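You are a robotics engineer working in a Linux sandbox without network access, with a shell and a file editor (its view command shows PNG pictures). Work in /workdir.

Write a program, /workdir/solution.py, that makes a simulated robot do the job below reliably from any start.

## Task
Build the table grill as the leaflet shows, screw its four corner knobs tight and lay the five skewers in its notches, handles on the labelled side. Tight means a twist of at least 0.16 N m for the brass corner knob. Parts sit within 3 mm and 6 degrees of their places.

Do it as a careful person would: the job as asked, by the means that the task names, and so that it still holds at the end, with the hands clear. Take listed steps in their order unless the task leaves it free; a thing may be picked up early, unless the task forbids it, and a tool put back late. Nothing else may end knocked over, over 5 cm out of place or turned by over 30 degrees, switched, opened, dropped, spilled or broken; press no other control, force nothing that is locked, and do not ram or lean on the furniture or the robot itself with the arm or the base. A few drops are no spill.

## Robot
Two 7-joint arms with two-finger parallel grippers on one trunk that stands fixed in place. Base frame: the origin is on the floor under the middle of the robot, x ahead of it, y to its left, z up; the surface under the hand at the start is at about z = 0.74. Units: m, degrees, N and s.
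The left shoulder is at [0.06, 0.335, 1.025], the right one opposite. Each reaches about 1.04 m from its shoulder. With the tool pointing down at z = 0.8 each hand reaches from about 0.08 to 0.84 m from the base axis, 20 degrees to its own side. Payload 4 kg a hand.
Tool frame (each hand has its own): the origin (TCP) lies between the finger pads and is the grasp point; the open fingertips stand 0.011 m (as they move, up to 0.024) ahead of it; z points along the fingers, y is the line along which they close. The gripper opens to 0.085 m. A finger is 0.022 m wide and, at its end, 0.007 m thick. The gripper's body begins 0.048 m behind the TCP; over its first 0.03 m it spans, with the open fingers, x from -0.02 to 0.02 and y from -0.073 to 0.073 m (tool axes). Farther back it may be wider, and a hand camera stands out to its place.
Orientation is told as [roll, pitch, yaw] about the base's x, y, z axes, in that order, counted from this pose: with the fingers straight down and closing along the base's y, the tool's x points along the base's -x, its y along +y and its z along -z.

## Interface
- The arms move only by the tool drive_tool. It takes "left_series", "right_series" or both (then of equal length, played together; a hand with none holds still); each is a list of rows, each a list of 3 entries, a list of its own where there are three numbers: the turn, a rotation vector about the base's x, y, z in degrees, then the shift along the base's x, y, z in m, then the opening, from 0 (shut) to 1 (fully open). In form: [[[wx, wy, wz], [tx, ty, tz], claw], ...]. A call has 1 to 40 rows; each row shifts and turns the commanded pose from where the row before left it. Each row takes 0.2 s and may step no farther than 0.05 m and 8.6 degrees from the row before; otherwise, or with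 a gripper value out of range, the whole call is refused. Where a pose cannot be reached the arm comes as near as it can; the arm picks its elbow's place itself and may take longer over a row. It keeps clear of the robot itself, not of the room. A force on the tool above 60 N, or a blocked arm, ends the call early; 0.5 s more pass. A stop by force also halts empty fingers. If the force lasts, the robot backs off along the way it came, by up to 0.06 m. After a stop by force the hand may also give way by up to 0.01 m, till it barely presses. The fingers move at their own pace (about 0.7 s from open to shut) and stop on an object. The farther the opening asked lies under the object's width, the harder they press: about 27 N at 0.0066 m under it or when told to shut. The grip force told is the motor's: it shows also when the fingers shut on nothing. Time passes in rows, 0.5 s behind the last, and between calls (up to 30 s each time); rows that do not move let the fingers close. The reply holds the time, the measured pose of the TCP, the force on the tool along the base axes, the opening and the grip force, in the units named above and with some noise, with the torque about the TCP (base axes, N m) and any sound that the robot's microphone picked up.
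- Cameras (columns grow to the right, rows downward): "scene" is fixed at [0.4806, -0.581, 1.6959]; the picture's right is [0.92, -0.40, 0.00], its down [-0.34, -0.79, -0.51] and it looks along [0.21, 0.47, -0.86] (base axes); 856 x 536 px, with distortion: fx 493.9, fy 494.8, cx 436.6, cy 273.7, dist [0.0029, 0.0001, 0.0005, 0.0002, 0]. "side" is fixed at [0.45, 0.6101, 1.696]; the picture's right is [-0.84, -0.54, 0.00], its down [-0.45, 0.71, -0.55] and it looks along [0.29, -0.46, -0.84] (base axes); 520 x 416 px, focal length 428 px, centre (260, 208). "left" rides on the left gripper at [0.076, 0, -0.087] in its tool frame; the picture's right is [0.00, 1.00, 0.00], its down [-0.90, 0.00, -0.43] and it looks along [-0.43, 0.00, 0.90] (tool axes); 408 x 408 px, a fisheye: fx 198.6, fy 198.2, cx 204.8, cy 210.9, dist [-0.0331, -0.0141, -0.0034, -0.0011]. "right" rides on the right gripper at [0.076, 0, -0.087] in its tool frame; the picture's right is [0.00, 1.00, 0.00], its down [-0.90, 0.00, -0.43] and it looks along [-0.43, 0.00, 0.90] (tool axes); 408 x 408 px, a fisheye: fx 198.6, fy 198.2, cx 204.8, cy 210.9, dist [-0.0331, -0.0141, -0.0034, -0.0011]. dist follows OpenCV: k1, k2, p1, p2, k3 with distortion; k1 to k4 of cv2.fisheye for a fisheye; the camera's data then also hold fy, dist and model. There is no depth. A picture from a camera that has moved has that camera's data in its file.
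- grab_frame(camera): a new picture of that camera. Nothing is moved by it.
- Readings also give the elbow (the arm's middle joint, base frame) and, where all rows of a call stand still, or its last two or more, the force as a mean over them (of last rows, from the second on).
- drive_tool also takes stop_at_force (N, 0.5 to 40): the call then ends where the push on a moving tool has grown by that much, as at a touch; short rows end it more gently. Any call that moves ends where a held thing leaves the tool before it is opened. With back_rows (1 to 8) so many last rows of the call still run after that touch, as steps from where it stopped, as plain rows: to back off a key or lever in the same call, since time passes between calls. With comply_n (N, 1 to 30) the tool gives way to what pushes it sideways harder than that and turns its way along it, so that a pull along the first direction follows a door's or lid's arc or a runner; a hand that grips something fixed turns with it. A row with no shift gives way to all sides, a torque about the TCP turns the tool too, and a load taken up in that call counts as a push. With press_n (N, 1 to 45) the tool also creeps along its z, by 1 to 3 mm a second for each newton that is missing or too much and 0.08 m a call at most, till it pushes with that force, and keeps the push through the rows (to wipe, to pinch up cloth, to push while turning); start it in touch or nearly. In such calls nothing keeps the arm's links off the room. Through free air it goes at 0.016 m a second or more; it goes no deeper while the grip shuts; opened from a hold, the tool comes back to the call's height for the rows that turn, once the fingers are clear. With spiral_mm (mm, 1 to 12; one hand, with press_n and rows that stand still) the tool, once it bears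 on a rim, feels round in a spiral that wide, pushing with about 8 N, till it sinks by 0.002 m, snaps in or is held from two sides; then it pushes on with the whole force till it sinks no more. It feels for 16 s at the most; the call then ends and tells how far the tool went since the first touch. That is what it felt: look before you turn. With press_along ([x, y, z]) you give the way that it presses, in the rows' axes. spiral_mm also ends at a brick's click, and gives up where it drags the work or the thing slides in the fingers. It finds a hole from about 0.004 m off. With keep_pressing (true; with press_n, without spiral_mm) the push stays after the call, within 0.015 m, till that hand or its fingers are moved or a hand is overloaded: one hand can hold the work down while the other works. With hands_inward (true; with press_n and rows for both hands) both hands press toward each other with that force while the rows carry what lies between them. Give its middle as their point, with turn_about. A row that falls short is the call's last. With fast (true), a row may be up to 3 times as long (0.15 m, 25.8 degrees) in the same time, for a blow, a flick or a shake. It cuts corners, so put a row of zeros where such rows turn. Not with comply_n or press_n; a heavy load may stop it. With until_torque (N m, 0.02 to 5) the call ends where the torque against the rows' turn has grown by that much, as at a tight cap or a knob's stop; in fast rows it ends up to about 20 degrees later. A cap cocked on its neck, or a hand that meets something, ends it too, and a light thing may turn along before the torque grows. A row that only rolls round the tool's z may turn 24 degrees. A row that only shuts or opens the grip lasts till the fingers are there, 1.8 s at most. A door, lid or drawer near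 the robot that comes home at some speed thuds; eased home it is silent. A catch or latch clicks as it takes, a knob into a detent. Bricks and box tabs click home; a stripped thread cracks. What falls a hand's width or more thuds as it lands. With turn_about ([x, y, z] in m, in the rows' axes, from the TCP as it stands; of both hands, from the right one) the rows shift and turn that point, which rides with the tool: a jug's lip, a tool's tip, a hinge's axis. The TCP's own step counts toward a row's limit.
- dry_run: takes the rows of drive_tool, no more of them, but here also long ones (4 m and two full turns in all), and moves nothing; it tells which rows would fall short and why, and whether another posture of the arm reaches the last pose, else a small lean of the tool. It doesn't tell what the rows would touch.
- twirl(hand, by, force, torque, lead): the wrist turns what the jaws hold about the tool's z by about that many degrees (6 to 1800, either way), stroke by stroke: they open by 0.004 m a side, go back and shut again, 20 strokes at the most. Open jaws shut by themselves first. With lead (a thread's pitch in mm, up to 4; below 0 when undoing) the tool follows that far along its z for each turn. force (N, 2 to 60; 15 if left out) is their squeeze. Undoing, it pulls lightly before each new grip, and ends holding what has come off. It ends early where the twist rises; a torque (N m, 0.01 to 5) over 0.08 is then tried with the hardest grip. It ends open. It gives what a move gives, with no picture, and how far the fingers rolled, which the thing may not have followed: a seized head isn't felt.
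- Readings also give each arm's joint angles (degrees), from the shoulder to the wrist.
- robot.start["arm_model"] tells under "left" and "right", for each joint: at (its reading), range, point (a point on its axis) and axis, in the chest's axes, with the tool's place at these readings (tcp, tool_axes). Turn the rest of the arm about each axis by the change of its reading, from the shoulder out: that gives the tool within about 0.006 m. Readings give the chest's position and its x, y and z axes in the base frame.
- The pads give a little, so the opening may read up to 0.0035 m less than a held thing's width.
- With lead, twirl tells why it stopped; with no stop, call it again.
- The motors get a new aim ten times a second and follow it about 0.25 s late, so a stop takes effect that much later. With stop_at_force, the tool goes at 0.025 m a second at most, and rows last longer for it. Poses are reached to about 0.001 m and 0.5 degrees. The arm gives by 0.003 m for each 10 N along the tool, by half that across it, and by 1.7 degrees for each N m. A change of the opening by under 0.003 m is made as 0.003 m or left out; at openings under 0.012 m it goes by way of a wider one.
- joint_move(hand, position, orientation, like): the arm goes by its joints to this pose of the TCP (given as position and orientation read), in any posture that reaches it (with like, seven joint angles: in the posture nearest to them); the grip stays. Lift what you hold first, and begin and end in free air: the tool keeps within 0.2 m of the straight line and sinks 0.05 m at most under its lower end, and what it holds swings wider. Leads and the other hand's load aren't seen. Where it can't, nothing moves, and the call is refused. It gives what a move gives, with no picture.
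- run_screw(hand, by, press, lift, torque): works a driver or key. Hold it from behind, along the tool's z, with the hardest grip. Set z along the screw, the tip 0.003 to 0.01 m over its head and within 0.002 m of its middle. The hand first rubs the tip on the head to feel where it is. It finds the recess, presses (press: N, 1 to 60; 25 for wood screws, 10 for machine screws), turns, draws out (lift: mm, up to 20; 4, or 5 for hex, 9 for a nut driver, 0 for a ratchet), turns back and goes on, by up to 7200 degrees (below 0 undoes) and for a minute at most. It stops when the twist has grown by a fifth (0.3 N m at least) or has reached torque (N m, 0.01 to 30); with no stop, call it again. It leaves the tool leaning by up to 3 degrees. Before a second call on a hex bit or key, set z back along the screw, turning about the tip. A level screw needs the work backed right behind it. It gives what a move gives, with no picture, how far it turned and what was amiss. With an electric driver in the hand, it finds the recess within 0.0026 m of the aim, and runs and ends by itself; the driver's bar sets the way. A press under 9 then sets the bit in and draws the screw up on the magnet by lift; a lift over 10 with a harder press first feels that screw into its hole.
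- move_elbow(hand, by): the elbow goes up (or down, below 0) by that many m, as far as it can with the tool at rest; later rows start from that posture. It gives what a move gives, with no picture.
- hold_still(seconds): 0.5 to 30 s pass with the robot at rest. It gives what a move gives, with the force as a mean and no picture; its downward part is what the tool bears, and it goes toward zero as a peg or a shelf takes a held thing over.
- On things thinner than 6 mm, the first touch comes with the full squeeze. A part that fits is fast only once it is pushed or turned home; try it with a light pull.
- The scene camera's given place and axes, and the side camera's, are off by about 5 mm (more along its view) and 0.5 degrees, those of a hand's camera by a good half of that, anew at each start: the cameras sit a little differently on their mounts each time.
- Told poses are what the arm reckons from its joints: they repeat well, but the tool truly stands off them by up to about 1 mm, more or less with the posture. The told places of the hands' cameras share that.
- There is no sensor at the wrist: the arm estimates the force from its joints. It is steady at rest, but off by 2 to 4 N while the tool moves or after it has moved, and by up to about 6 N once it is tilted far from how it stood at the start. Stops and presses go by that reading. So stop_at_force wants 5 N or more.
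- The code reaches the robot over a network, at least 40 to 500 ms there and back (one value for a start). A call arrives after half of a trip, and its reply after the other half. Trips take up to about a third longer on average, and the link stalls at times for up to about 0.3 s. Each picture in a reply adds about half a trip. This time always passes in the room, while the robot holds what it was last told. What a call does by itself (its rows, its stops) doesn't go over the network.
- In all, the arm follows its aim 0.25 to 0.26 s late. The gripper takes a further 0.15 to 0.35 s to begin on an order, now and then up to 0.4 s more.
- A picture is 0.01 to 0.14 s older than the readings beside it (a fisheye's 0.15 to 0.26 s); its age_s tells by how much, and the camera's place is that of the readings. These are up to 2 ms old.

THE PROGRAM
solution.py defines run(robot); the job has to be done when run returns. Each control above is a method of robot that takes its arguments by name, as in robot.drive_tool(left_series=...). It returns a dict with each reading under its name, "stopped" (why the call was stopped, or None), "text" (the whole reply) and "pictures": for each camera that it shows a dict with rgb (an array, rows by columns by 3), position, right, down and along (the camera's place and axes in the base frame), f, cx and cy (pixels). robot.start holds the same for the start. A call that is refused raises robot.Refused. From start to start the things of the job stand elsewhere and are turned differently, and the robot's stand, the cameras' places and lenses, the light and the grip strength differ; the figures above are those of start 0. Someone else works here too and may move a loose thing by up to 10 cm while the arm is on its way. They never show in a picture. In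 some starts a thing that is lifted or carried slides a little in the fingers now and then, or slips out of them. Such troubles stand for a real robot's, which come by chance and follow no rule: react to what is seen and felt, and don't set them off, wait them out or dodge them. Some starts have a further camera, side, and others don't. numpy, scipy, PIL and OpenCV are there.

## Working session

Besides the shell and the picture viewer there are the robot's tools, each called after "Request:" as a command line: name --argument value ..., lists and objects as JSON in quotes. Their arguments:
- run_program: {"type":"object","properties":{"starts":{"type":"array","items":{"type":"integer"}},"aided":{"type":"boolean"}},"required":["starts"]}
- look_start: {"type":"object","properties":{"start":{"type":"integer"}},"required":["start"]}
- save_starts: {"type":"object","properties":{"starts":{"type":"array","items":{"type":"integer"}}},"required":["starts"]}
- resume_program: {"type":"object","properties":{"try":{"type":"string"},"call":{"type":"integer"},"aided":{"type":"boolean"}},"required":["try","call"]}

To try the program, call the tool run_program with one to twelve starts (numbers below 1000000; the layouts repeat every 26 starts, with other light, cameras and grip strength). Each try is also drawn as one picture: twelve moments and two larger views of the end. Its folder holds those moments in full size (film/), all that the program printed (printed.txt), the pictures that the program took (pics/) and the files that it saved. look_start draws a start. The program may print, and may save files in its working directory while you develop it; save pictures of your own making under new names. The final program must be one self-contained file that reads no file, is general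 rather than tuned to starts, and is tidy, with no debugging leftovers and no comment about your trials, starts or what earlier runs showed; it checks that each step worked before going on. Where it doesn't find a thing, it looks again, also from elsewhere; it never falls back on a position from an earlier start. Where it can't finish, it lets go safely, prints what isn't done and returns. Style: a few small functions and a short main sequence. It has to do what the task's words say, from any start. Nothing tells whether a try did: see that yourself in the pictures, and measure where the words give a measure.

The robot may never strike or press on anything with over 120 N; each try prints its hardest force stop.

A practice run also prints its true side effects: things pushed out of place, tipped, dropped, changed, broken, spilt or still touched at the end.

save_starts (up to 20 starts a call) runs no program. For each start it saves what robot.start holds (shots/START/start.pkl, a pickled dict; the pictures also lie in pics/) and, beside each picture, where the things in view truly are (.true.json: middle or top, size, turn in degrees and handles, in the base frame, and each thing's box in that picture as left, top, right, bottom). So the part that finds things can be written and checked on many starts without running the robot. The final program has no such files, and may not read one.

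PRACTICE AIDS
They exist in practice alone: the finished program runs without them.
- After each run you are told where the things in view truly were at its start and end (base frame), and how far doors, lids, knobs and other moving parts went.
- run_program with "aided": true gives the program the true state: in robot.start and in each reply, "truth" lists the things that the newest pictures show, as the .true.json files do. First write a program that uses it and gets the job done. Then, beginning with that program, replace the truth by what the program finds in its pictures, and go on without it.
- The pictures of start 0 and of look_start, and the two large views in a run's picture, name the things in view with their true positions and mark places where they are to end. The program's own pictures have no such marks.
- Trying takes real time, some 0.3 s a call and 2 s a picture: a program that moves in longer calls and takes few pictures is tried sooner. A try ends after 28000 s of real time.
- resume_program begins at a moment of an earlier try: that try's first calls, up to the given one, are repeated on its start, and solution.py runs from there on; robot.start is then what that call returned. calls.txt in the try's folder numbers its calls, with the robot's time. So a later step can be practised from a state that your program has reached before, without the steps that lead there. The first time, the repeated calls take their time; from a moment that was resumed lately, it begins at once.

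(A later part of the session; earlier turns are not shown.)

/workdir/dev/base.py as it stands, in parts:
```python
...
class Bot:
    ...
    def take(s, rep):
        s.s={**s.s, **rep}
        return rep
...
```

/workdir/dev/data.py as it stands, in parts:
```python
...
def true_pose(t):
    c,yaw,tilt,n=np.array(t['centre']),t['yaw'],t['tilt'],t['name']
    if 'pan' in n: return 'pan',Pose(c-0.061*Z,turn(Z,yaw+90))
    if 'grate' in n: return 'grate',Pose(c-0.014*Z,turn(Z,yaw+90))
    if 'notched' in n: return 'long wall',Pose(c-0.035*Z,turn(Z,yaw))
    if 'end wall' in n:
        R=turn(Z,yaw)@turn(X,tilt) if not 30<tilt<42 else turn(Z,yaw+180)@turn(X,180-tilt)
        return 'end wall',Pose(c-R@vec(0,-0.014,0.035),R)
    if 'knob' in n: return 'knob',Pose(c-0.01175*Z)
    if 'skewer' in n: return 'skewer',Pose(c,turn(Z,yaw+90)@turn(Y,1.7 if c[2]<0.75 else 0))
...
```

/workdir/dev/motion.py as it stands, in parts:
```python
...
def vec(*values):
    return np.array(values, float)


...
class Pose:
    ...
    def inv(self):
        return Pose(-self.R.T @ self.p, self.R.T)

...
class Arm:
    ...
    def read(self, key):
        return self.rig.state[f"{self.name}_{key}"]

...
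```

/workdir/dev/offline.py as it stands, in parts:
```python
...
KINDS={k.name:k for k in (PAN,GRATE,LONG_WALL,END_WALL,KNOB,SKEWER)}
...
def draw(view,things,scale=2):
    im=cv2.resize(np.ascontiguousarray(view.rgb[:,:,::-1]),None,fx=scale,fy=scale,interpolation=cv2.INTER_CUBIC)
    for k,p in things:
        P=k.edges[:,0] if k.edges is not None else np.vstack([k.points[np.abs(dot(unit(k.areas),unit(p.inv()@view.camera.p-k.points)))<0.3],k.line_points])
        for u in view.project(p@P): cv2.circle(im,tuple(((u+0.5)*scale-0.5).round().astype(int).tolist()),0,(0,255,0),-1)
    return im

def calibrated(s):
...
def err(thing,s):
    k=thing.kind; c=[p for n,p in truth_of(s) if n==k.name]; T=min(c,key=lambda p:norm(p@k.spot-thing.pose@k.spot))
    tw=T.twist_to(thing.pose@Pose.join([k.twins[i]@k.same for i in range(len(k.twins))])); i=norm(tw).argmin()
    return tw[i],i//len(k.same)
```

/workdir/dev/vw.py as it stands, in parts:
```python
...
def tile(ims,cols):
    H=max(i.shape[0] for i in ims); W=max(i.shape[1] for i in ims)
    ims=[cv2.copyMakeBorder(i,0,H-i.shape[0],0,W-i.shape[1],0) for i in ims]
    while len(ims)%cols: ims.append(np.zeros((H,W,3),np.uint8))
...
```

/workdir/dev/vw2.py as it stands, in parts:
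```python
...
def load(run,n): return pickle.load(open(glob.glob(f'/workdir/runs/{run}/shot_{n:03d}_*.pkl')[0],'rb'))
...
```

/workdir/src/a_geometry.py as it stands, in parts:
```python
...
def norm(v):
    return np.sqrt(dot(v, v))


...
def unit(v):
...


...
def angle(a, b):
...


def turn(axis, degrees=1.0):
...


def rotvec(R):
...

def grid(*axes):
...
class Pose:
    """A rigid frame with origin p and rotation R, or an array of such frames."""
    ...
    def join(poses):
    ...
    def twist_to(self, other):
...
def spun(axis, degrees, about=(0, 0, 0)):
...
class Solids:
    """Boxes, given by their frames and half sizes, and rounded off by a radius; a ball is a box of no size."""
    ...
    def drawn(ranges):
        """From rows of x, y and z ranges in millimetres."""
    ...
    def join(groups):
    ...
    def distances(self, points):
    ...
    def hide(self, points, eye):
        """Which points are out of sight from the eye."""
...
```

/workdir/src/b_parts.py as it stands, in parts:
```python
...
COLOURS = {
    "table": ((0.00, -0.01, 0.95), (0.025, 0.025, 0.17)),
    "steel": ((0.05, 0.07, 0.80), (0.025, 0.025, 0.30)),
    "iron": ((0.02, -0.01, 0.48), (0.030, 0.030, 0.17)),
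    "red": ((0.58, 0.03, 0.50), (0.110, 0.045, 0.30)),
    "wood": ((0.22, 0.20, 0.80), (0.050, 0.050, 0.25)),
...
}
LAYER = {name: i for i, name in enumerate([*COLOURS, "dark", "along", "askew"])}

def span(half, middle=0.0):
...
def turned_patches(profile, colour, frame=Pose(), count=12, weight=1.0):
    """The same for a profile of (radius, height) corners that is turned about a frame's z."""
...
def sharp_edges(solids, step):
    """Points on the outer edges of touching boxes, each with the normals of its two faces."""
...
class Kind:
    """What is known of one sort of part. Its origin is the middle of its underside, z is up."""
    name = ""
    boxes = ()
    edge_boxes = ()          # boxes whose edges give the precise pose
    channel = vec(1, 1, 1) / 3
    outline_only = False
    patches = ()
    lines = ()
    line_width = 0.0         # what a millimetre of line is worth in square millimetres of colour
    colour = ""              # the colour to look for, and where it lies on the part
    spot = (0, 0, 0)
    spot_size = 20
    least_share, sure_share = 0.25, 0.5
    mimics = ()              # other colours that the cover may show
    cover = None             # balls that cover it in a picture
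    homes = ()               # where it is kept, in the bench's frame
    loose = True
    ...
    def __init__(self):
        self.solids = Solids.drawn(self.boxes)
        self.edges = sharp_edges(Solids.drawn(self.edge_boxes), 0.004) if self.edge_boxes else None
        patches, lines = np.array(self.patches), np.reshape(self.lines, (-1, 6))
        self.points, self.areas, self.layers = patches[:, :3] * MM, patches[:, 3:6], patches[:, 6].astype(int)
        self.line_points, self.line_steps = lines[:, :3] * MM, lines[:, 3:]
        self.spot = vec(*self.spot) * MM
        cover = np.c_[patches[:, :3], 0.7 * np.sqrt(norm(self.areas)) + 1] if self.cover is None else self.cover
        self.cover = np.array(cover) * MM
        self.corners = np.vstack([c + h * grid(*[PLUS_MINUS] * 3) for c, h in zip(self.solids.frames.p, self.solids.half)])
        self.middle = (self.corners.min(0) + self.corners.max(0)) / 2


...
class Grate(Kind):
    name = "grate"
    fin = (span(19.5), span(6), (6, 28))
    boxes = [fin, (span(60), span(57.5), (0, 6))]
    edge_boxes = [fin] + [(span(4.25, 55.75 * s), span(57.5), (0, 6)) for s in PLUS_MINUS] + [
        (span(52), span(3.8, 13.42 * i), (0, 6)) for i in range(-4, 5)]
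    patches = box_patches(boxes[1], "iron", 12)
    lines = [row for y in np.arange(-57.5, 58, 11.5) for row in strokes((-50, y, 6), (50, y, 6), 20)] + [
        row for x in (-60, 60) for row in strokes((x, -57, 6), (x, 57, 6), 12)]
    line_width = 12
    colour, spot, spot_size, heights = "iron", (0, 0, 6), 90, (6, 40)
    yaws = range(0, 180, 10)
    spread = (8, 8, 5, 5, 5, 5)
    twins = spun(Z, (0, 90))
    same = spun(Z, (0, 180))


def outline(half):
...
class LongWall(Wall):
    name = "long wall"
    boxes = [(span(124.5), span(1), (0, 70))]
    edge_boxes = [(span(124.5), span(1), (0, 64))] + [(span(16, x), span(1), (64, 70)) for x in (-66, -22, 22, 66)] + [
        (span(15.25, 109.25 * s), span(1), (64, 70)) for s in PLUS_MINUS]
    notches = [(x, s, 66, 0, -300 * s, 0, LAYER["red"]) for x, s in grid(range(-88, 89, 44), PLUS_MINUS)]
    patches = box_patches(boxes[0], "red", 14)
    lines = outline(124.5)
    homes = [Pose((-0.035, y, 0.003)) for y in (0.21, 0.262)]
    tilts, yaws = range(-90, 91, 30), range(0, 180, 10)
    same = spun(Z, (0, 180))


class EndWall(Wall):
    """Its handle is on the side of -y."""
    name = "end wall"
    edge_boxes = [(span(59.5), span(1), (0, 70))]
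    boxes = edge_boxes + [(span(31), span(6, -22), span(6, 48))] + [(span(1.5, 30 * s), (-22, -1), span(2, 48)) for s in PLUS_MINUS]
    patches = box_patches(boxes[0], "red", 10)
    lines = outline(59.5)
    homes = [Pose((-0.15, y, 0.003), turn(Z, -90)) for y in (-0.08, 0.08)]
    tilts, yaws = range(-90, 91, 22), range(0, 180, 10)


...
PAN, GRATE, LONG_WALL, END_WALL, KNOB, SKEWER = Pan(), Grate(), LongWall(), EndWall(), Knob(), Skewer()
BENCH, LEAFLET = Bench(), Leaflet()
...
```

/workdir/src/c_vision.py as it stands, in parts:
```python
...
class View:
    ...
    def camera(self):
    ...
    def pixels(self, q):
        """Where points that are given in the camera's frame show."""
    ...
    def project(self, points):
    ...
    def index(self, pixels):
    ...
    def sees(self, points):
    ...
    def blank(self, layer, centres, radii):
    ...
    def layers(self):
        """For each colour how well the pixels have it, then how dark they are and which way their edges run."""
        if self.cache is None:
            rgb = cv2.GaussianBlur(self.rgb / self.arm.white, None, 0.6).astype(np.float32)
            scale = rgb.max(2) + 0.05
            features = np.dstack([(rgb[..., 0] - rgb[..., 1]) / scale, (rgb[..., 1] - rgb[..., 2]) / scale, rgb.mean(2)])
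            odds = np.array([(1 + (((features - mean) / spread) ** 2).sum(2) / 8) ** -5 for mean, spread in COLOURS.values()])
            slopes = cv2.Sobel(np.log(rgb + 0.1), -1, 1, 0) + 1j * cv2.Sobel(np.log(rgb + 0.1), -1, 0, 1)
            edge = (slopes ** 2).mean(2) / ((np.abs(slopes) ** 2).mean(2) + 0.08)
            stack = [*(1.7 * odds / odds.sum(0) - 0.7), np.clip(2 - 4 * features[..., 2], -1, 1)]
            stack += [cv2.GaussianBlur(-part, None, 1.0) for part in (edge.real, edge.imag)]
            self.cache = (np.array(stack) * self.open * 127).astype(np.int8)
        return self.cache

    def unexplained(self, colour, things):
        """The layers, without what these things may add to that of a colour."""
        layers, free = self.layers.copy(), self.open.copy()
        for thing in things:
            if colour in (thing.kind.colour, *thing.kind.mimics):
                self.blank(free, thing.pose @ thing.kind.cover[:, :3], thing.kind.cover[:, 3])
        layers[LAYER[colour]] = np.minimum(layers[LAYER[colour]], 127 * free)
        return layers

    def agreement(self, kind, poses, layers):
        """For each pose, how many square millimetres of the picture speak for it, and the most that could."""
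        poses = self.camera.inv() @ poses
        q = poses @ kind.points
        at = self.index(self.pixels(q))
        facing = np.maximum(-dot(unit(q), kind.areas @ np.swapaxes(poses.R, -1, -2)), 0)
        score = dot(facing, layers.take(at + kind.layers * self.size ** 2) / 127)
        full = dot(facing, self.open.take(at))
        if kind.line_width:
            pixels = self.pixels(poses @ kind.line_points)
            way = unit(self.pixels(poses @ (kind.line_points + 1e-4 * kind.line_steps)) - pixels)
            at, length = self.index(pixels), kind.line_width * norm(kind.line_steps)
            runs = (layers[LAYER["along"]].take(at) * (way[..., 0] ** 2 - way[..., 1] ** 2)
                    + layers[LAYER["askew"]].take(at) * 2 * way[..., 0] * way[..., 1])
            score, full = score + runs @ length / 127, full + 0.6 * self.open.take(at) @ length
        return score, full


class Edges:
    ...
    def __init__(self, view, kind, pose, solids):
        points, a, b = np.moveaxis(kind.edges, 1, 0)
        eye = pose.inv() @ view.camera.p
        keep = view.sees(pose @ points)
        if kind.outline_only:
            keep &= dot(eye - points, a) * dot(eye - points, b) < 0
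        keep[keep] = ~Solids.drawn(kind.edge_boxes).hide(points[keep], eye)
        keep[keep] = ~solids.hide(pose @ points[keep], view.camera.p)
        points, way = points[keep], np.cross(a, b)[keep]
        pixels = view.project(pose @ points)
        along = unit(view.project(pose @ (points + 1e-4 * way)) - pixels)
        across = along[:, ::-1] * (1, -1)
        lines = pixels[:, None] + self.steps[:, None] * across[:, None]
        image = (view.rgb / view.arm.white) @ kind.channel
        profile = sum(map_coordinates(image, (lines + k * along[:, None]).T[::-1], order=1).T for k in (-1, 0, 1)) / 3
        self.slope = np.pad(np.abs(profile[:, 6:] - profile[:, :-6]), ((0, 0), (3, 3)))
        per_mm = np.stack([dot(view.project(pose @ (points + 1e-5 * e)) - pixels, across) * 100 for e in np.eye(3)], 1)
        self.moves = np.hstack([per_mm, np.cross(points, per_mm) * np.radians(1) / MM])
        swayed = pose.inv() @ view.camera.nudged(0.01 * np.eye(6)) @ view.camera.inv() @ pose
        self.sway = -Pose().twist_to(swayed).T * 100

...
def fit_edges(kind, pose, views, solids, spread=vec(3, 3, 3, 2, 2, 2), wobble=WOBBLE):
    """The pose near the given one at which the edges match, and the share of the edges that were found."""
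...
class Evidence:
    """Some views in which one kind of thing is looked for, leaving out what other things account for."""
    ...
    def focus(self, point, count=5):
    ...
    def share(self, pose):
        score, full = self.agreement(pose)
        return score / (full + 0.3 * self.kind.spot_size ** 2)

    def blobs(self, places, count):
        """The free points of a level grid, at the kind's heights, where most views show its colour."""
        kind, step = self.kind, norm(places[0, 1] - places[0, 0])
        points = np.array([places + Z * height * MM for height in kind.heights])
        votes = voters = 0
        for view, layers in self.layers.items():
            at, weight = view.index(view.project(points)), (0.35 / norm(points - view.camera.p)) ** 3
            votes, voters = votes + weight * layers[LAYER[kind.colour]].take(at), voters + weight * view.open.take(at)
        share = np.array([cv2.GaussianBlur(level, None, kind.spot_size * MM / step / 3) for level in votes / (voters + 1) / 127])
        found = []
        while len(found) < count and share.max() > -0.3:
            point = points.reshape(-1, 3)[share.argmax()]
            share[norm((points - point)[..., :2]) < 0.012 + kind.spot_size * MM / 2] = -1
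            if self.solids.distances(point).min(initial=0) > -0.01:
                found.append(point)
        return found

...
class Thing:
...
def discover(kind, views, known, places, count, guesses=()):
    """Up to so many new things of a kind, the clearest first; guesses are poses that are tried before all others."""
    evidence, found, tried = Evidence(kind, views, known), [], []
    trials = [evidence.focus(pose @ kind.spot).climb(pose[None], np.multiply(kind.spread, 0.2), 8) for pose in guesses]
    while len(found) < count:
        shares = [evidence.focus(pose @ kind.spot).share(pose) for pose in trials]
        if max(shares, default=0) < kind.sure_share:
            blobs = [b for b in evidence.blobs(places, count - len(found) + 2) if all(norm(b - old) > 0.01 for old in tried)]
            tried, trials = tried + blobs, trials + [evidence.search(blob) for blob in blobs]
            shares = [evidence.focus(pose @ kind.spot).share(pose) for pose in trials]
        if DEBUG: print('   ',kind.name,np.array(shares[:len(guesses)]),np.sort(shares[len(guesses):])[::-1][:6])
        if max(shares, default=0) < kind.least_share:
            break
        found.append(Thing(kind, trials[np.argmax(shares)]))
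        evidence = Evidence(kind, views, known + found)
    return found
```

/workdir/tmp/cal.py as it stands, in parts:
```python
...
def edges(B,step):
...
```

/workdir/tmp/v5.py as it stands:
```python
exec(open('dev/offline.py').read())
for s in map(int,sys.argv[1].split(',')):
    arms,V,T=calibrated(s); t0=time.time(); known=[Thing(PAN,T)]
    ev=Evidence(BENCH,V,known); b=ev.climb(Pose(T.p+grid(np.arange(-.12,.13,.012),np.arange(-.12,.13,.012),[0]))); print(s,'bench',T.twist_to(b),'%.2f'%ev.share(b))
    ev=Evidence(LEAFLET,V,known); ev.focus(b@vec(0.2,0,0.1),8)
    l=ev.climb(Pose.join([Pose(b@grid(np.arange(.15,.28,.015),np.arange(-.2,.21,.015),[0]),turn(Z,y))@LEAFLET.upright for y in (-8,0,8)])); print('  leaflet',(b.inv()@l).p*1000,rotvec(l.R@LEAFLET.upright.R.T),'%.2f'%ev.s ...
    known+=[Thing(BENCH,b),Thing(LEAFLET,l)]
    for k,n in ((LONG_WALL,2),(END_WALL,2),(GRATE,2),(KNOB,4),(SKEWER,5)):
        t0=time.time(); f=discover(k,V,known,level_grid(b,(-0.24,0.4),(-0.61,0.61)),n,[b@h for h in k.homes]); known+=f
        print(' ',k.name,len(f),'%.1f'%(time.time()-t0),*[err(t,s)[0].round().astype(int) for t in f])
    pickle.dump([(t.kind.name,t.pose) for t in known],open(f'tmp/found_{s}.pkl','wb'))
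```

```bash
cd /workdir; python3 - <<'E'
s=open('src/c_vision.py').read()
a=s.index('    def unexplained'); b=s.index('        if kind.line_width:')
s=s[:a]+'''    def unexplained(self, colour, things):
        """The layers, blank where these things may show that colour."""
        free = self.open.copy()
        for thing in things:
            if colour in (thing.kind.colour, *thing.kind.mimics):
                self.blank(free, thing.pose @ thing.kind.cover[:, :3], thing.kind.cover[:, 3])
        return self.layers * free.view(np.int8)

    def patches(self, patches, poses, layers):
        """For each pose and patch: how large it shows, how well it has its colour, and whether it is in the picture."""
        poses = self.camera.inv() @ poses
        q = poses @ (patches[:, :3] * MM)
        at = self.index(self.pixels(q))
        facing = np.maximum(-dot(unit(q), patches[:, 3:6] @ np.swapaxes(poses.R, -1, -2)), 0)
        return facing / 127, layers.take(at + patches[:, 6].astype(int) * self.size ** 2), layers[LAYER["open"]].take(at)

    def agreement(self, kind, poses, layers):
        """For each pose, how many square millimetres of the picture speak for it, and the most that could."""
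        facing, coloured, shown = self.patches(kind.patches, poses, layers)
        score, full, poses = dot(facing, coloured), dot(facing, shown), self.camera.inv() @ poses
'''+s[b:]
s=s.replace("score, full = score + runs @ length / 127, full + 0.6 * self.open.take(at) @ length","score, full = score + runs @ length / 127, full + 0.6 * layers[LAYER[\"open\"]].take(at) @ length / 127")
s=s.replace("for part in (edge.real, edge.imag)]","for part in (edge.real, edge.imag)] + [self.open]")
s=s.replace("return score / (full + 0.3 * self.kind.spot_size ** 2)\n",'''return score / (full + 0.1 * len(self.views) * self.kind.mean_size)

    def best_twin(self, pose):
        """Of the poses that have one outline, the one that bears the marks in their places and rests on something."""
        kind, merits = self.kind, []
        for twin in pose @ kind.twins:
            points, solids = twin @ (kind.marks[:, :3] * MM), Solids.join([self.solids, kind.edge_solids.at(twin)])
            merit = 0
            for view in self.views:
                facing, coloured, _ = view.patches(kind.marks, twin, view.layers)
                merit += (facing * coloured) @ ~solids.hide(points, view.camera.p) / norm(kind.marks[:, 3:6]).sum()
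            gap = self.solids.distances(points).min()
            merits.append(merit + (gap < -0.004) * 100 * (gap + 0.004) - 10 * np.clip(gap, 0.002, 0.012))
        if DEBUG: print('    twins',np.array(merits))
        return pose @ kind.twins[np.argmax(merits)]

    def sharpened(self, pose):
        if self.kind.edge_boxes:
            pose = fit_edges(self.kind, pose, self.views, self.solids, np.multiply(self.kind.spread, 0.5))[0]
        return self.best_twin(pose) if len(self.kind.marks) else pose
''')
s=s.replace("voters + weight * view.open.take(at)",'voters + weight * layers[LAYER["open"]].take(at)').replace("votes / (voters + 1) / 127","votes / (voters + 127)")
s=s.replace("Solids.drawn(kind.edge_boxes).hide","kind.edge_solids.hide")
s=s.replace('''        found.append(Thing(kind, trials[np.argmax(shares)]))
''','''        best = trials.pop(np.argmax(shares))
        found.append(Thing(kind, evidence.focus(best @ kind.spot).sharpened(best)))
''').replace("np.array(shares[:len(guesses)]),np.sort(shares[len(guesses):])[::-1][:6])","np.sort(shares)[::-1][:6])")
open('src/c_vision.py','w').write(s)
s=open('src/b_parts.py').read()
s=s.replace('"dark", "along", "askew"]','"dark", "along", "askew", "open"]')
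a=s.index('        self.edges = sharp_edges'); b=s.index('        self.corners =')
s=s[:a]+'''        if self.edge_boxes:
            self.edge_solids = Solids.drawn(self.edge_boxes)
            self.edges = sharp_edges(self.edge_solids, 0.004)
        self.patches, self.marks, lines = np.array(self.patches), np.array(self.marks), np.reshape(self.lines, (-1, 6))
        self.line_points, self.line_steps, self.spot = lines[:, :3] * MM, lines[:, 3:], vec(*self.spot) * MM
        areas = norm(self.patches[:, 3:6])
        self.mean_size = areas.sum() / 4 + 0.6 * self.line_width * norm(self.line_steps).sum()
        self.cover = MM * (np.c_[self.patches[:, :3], 0.7 * np.sqrt(areas) + 1] if self.cover is None else self.cover)
'''+s[b:]
s=s.replace('''    lines = ()
''','''    marks = ()               # patches that tell the twins apart
    lines = ()
''')
s=s.replace('''    notches = [(x, s, 66, 0, -300 * s, 0, LAYER["red"]) for x, s in grid(range(-88, 89, 44), PLUS_MINUS)]
''','''    marks = [(x, 1.1 * s, 3, 0, 10 * s, 0, LAYER["red"]) for x, s in grid(range(-88, 89, 44), PLUS_MINUS)]
''')
s=s.replace('''    lines = outline(59.5)
''','''    marks = turned_patches([(5.5, -28), (5.5, 28)], "wood", Pose((0, -22, 48), turn(Y, 90)), 8)
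    lines = outline(59.5)
''').replace("    twins = spun(Z, (0, 90))\n","")
s=s.replace("span(1), (0, 70))]\n    edge_boxes = [(span(124.5), span(1), (0, 64))]","span(1), (0, 70))]\n    edge_boxes = [(span(124.5), span(1), (0, 62))]").replace("(64, 70)","(62, 70)").replace("span(16, x)","span(17.5, x)").replace("span(15.25, 109.25 * s)","span(16, 108.5 * s)")
open('src/b_parts.py','w').write(s)
s=open('dev/offline.py').read()
s=s.replace("P=k.edges[:,0] if k.edges is not None else np.vstack([k.points[np.abs(dot(unit(k.areas),unit(p.inv()@view.camera.p-k.points)))<0.3],k.line_points])","q=k.patches[:,:3]*MM; P=np.vstack([k.edges[:,0],np.reshape(k.marks,(-1,7))[:,:3]*MM]) if k.edge_boxes else np.vstack([q[np.abs(dot(unit(k.patches[:,3:6]),unit(p.inv()@view.camera.p-q)))<0.3],k.line_points])")
s=s.replace("tw=T.twist_to(thing.pose@Pose.join([k.twins[i]@k.same for i in range(len(k.twins))]))","tw=(T@Pose(k.spot)).twist_to(thing.pose@Pose.join([k.twins[i]@k.same for i in range(len(k.twins))])@Pose(k.spot))")
s=s.replace("i=norm(tw).argmin()","i=(norm(tw)+0.1*(np.arange(len(tw))>=len(k.same))).argmin()")
s+='''
def errs(f,s):
    return ' '.join('%.0f/%.0f%s'%(norm(e[:3]),norm(e[3:]),'T%d'%i if i else '') for e,i in [err(t,s) for t in f])
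'''
open('dev/offline.py','w').write(s)
s=open('tmp/v5.py').read()
s=s.replace("print(' ',k.name,len(f),'%.1f'%(time.time()-t0),*[err(t,s)[0].round().astype(int) for t in f])","print(' |',k.name[0].upper(),'MISSING'*(len(f)<n),errs(f,s),end='')").replace("t0=time.time(); f=","f=")
s=s.replace("print(s,'bench',T.twist_to(b),'%.2f'%ev.share(b))","print(s,'B%.0f %.2f'%(norm(T.twist_to(b)),ev.share(b)),end='')").replace("print('  leaflet',(b.inv()@l).p*1000,rotvec(l.R@LEAFLET.upright.R.T),'%.2f'%ev.share(l),'%.1f'%(time.time()-t0))","print(' F',((b.inv()@l).p*1000).round(),'%.2f'%ev.share(l),end='')")
s+="    print(' t%.0f'%(time.time()-t0))\n"
open('tmp/v5.py','w').write(s)
E
(python3 tmp/v5.py 2,3,6,10,13,16 > tmp/o1 2>&1 & python3 tmp/v5.py 18,19,22,23,24 > tmp/o2 2>&1; wait; cat tmp/o1 tmp/o2)
```

```text
2 B2 0.42 F [191.  79.   2.] 0.15 | L  3/1 1/0T2 | E  2/0 1/0 | G  1/2 6/90 | K  2/1 2/12 2/90 2/88 | S  133/88 1/6 2/5 8/5 3/1 t20
3 B1 0.37 F [227. -82.  -1.] 0.15 | L  1/0 1/0T1 | E  1/0T2 1/1T2 | G  1/1 2/1 | K  2/3 1/3 2/5 1/8 | S  1/6 2/3 2/2 14/7 5/15 t19
6 B1 0.41 F [216. -52.   4.] 0.13 | L  1/0T1 1/0 | E  5/5 1/1 | G  1/2 15/12 | K  1/88 1/6 2/4 2/7 | S  2/0 2/0 3/0 5/0 3/1 t18
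10 B2 0.36 F [184.   1.   6.] 0.09 | L  3/1 1/1T1 | E  1/1T2 3/2 | G  1/1 1/1 | K  1/6 1/5 3/91 3/6 | S  2/5 3/4 3/1 3/0 6/3 t23
13 B1 0.42 F [157. 113.   4.] 0.15 | L  1/0T1 1/0 | E  2/0 0/1 | G  1/0 12/1 | K  1/7 2/5 1/5 55/92 | S  14/6 0/2 3/2 1/0 2/1 t17
16 B1 0.42 F [187.  33.   5.] 0.13 | L  0/1 1/0T2 | E  1/3 0/0 | G  1/2 0/1 | K  2/1 1/3 1/5 1/3 | S  2/1 2/1 3/3 8/2 3/1 t14
18 B0 0.46 F [235.  -3.   3.] 0.14 | L  3/0 1/0T2 | E  7/12 2/6 | G  1/1 2/1 | K  2/2 1/3 4/14 2/0 | S  1/1 4/2 4/1 3/1 1/0 t18
19 B0 0.25 F [ 188. -106.    4.] 0.19 | L  4/1 1/1T2 | E  1/2T2 0/1T2 | G  3/3 2/1 | K  2/1 2/1 1/2 1/7 | S  3/1 3/1 2/1 2/1 3/0 t23
22 B2 0.46 F [199.  88.   5.] 0.13 | L  3/1 1/0T1 | E  1/0 1/1T2 | G  3/1 1/0 | K  2/2 1/7 3/90 1/6 | S  1/3 1/2 2/0 2/3 3/8 t20
23 B0 0.41 F [221.  21.   3.] 0.14 | L  1/0 1/0T2 | E  1/0 1/1T2 | G  0/3 1/1 | K  2/8 2/1 2/1 0/9 | S  2/5 2/1 2/5 2/0 2/5 t20
24 B1 0.45 F [157. -90.   5.] 0.17 | L  1/0 2/1T1 | E  0/1 1/1 | G  1/2 1/1 | K  2/1 1/2 2/1 1/8 | S  2/0 1/2 0/1 1/1 1/0 t20
```

```bash
cd /workdir; python3 - <<'E'
s=open('src/c_vision.py').read()
s=s.replace('''            stack = [*(1.7 * odds / odds.sum(0) - 0.7), np.clip(2 - 4 * features[..., 2], -1, 1)]
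''','''            odds /= odds.sum(0)
            stack = [*(1.7 * odds - 0.7), 1.7 * (odds[LAYER["wood"]] + odds[LAYER["handle"]]) - 0.7]
            stack += [0.7 - 1.7 * odds[LAYER["red"]], np.clip(2 - 4 * features[..., 2], -1, 1)]
''')
s=s.replace('''            gap = self.solids.distances(points).min()
            merits.append(merit + (gap < -0.004) * 100 * (gap + 0.004) - 10 * np.clip(gap, 0.002, 0.012))
''','''            gap = self.solids.distances(points).min()
            hovers = np.clip(gap, 0.003, 0.013) * (kind is END_WALL and abs(twin.z[2]) < 0.95)
            merits.append(merit + 100 * min(gap + 0.004, 0) - 40 * hovers)
''').replace("        return pose @ kind.twins[np.argmax(merits)]","        return pose @ kind.twins[np.argmax(merits - 0.08 * (np.arange(4) > 0))]")
open('src/c_vision.py','w').write(s)
s=open('src/b_parts.py').read()
s=s.replace('[*COLOURS, "dark",','[*COLOURS, "brown", "not red", "dark",')
s=s.replace('''    marks = [(x, 1.1 * s, 3, 0, 10 * s, 0, LAYER["red"]) for x, s in grid(range(-88, 89, 44), PLUS_MINUS)]
''','''    marks = [(x + shift, 1.1 * s, 66, 0, s, 0, LAYER[colour]) for x, s in grid(range(-88, 89, 44), PLUS_MINUS)
             for shift, colour in ((-11, "red"), (-1, "not red"), (1, "not red"), (11, "red"))]
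''').replace('(5.5, 28)], "wood"','(5.5, 28)], "brown"')
open('src/b_parts.py','w').write(s)
E
cat > tmp/v7.py <<'E'
exec(open('dev/offline.py').read())
KINDS.update(bench=BENCH,leaflet=LEAFLET); DEBUG=1
for s in (2,3,6,10,13,16,18,19,22,23,24):
    arms,V,T=calibrated(s); F=[Thing(KINDS[n],p) for n,p in pickle.load(open(f'tmp/found_{s}.pkl','rb'))]
    for t in F:
        if 'wall' in t.kind.name:
            ev=Evidence(t.kind,V,[o for o in F if o is not t]).focus(t.pose@t.kind.spot)
            p=t.pose@t.kind.twins[err(t,s)[1]]; print(s,t.kind.name[0],'%3.0f'%angle(p.z,Z),end=''); ev.best_twin(p)
E
python3 tmp/v7.py | sed 's/twins//; s/  */ /g' | paste - - - -
```

```text
2 l 1 [ 0.37 -0.12 -0.12 0.37]	2 l 0 [ 0.19 -0.27 -0.27 0.19]	2 e 1 [ 1.16 -0.94 0.85 -0.66]	2 e 1 [ 1.18 -0.94 0.75 -0.66]
3 l 0 [ 0.6 -0.35 -0.35 0.6 ]	3 l 0 [ 0.41 -0.35 -0.35 0.41]	3 e 144 [-0.58 -1.44 0.62 -1.48]	3 e 145 [ 0.01 -1.28 0.85 -1.28]
6 l 0 [ 0.24 -0.35 -0.35 0.24]	6 l 0 [ 0.35 -0.24 -0.24 0.35]	6 e 4 [ 0.98 -0.73 0.93 -0.6 ]	6 e 75 [-0.12 -1.53 -0.35 -1.53]
10 l 1 [ 0.32 -0.11 -0.11 0.32]	10 l 1 [ 0.2 -0.33 -0.33 0.2 ]	10 e 145 [-0.05 -1.23 0.54 -1.21]	10 e 1 [ 1.18 -0.89 0.99 -0.62]
13 l 0 [ 0.29 -0.36 -0.36 0.29]	13 l 0 [ 0.48 -0.25 -0.25 0.48]	13 e 1 [ 1.14 -0.93 0.71 -0.68]	13 e 59 [ 0.72 -1.07 -0.95 -1.13]
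16 l 1 [ 0.63 -0.36 -0.36 0.63]	16 l 0 [ 0.31 -0.32 -0.32 0.31]	16 e 73 [-0.12 -1.51 -0.48 -1.51]	16 e 59 [-0.11 -0.59 -0.94 -0.99]
18 l 0 [ 0.43 -0.12 -0.12 0.43]	18 l 0 [ 0.33 -0.33 -0.33 0.33]	18 e 71 [-0.72 -1.48 -1.54 -1.49]	18 e 63 [-0.12 -1.29 -0.74 -1.37]
19 l 1 [ 0.4 -0.07 -0.07 0.4 ]	19 l 0 [ 0.28 -0.27 -0.27 0.28]	19 e 143 [-0.12 -1.47 -0.1 -1.26]	19 e 145 [-0.34 -1.48 0.86 -1.49]
22 l 0 [ 0.64 -0.15 -0.15 0.64]	22 l 0 [ 0.34 -0.29 -0.29 0.34]	22 e 59 [-0.12 -1.38 -1.02 -1.57]	22 e 144 [-0.1 -1.51 1.13 -1.39]
23 l 0 [ 0.42 -0.3 -0.3 0.42]	23 l 0 [ 0.29 -0.28 -0.28 0.29]	23 e 59 [-0.12 -1.43 -0.99 -1.57]	23 e 144 [-0.27 -1.43 0.93 -1.44]
24 l 0 [ 0.25 -0.26 -0.26 0.25]	24 l 1 [ 0.25 -0.27 -0.27 0.25]	24 e 59 [-0.12 -1.42 -0.91 -1.56]	24 e 58 [-0.12 -1.43 -0.98 -1.48]
```

```bash
cd /workdir; cat > tmp/v8.py <<'E'
exec(open('dev/offline.py').read())
KINDS.update(bench=BENCH,leaflet=LEAFLET); ims=[]
for s,j in ((22,1),(23,1),(6,0)):
    arms,V,T=calibrated(s); F=[Thing(KINDS[n],p) for n,p in pickle.load(open(f'tmp/found_{s}.pkl','rb'))]
    t=[t for t in F if t.kind is END_WALL][j]; p=t.pose@t.kind.twins[err(t,s)[1]]
    c=p@vec(0,-0.01,0.035); W=sorted([v for v in V if v.sees(c) and dot(v.camera.p-c,p.y)<0.05],key=lambda v:norm(v.camera.p-c))[:3]
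    for v in W:
        im=draw(v,[(END_WALL,p)],4); ims.append(cv2.getRectSubPix(im,(440,380),tuple((v.project(c)*4).tolist())))
    while len(ims)%3: ims.append(np.zeros((9,9,3),np.uint8))
cv2.imwrite('tmp/v.png',vw.tile(ims,3))
E
python3 tmp/v8.py
```

```text
(no output)
```

View /workdir/tmp/v.png

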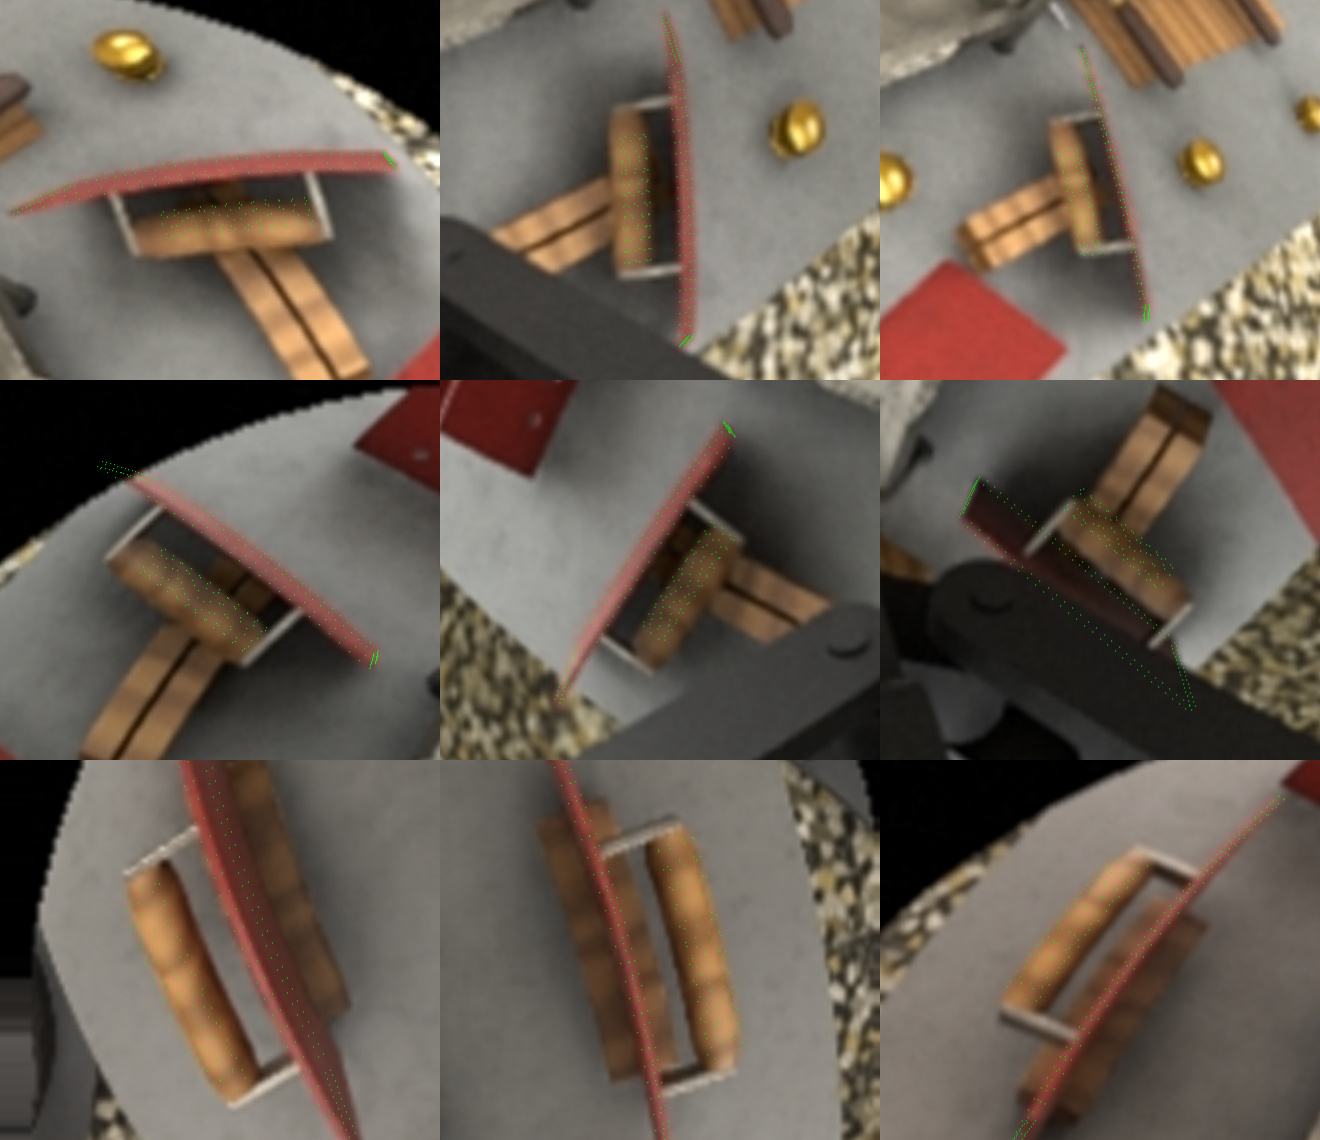

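```bash
cd /workdir; sed -i 's/R=turn(Z,yaw)@turn(X,tilt) if not 30<tilt<42 else turn(Z,yaw+180)@turn(X,180-tilt)/R=turn(Z,yaw)@turn(X,tilt)/' dev/data.py; sed -i 's/((22,1),(23,1),(6,0))/((22,1),(23,1))/' tmp/v8.py; python3 tmp/v8.py; python3 tmp/v7.py | sed 's/twins//; s/  */ /g' | grep ' e ' | paste - - - -
```

```text
2 e 1 [ 1.16 -0.94 0.85 -0.66]	2 e 1 [ 1.18 -0.94 0.75 -0.66]	3 e 36 [ 0.62 -1.48 -0.58 -1.44]	3 e 35 [ 0.85 -1.28 0.01 -1.28]
6 e 4 [ 0.98 -0.73 0.93 -0.6 ]	6 e 75 [-0.12 -1.53 -0.35 -1.53]	10 e 35 [ 0.54 -1.21 -0.05 -1.23]	10 e 1 [ 1.18 -0.89 0.99 -0.62]
13 e 1 [ 1.14 -0.93 0.71 -0.68]	13 e 59 [ 0.72 -1.07 -0.95 -1.13]	16 e 73 [-0.12 -1.51 -0.48 -1.51]	16 e 59 [-0.11 -0.59 -0.94 -0.99]
18 e 71 [-0.72 -1.48 -1.54 -1.49]	18 e 63 [-0.12 -1.29 -0.74 -1.37]	19 e 37 [-0.1 -1.26 -0.12 -1.47]	19 e 35 [ 0.86 -1.49 -0.34 -1.48]
22 e 59 [-0.12 -1.38 -1.02 -1.57]	22 e 36 [ 1.13 -1.39 -0.1 -1.51]	23 e 59 [-0.12 -1.43 -0.99 -1.57]	23 e 36 [ 0.93 -1.44 -0.27 -1.43]
24 e 59 [-0.12 -1.42 -0.91 -1.56]	24 e 58 [-0.12 -1.43 -0.98 -1.48]		
```

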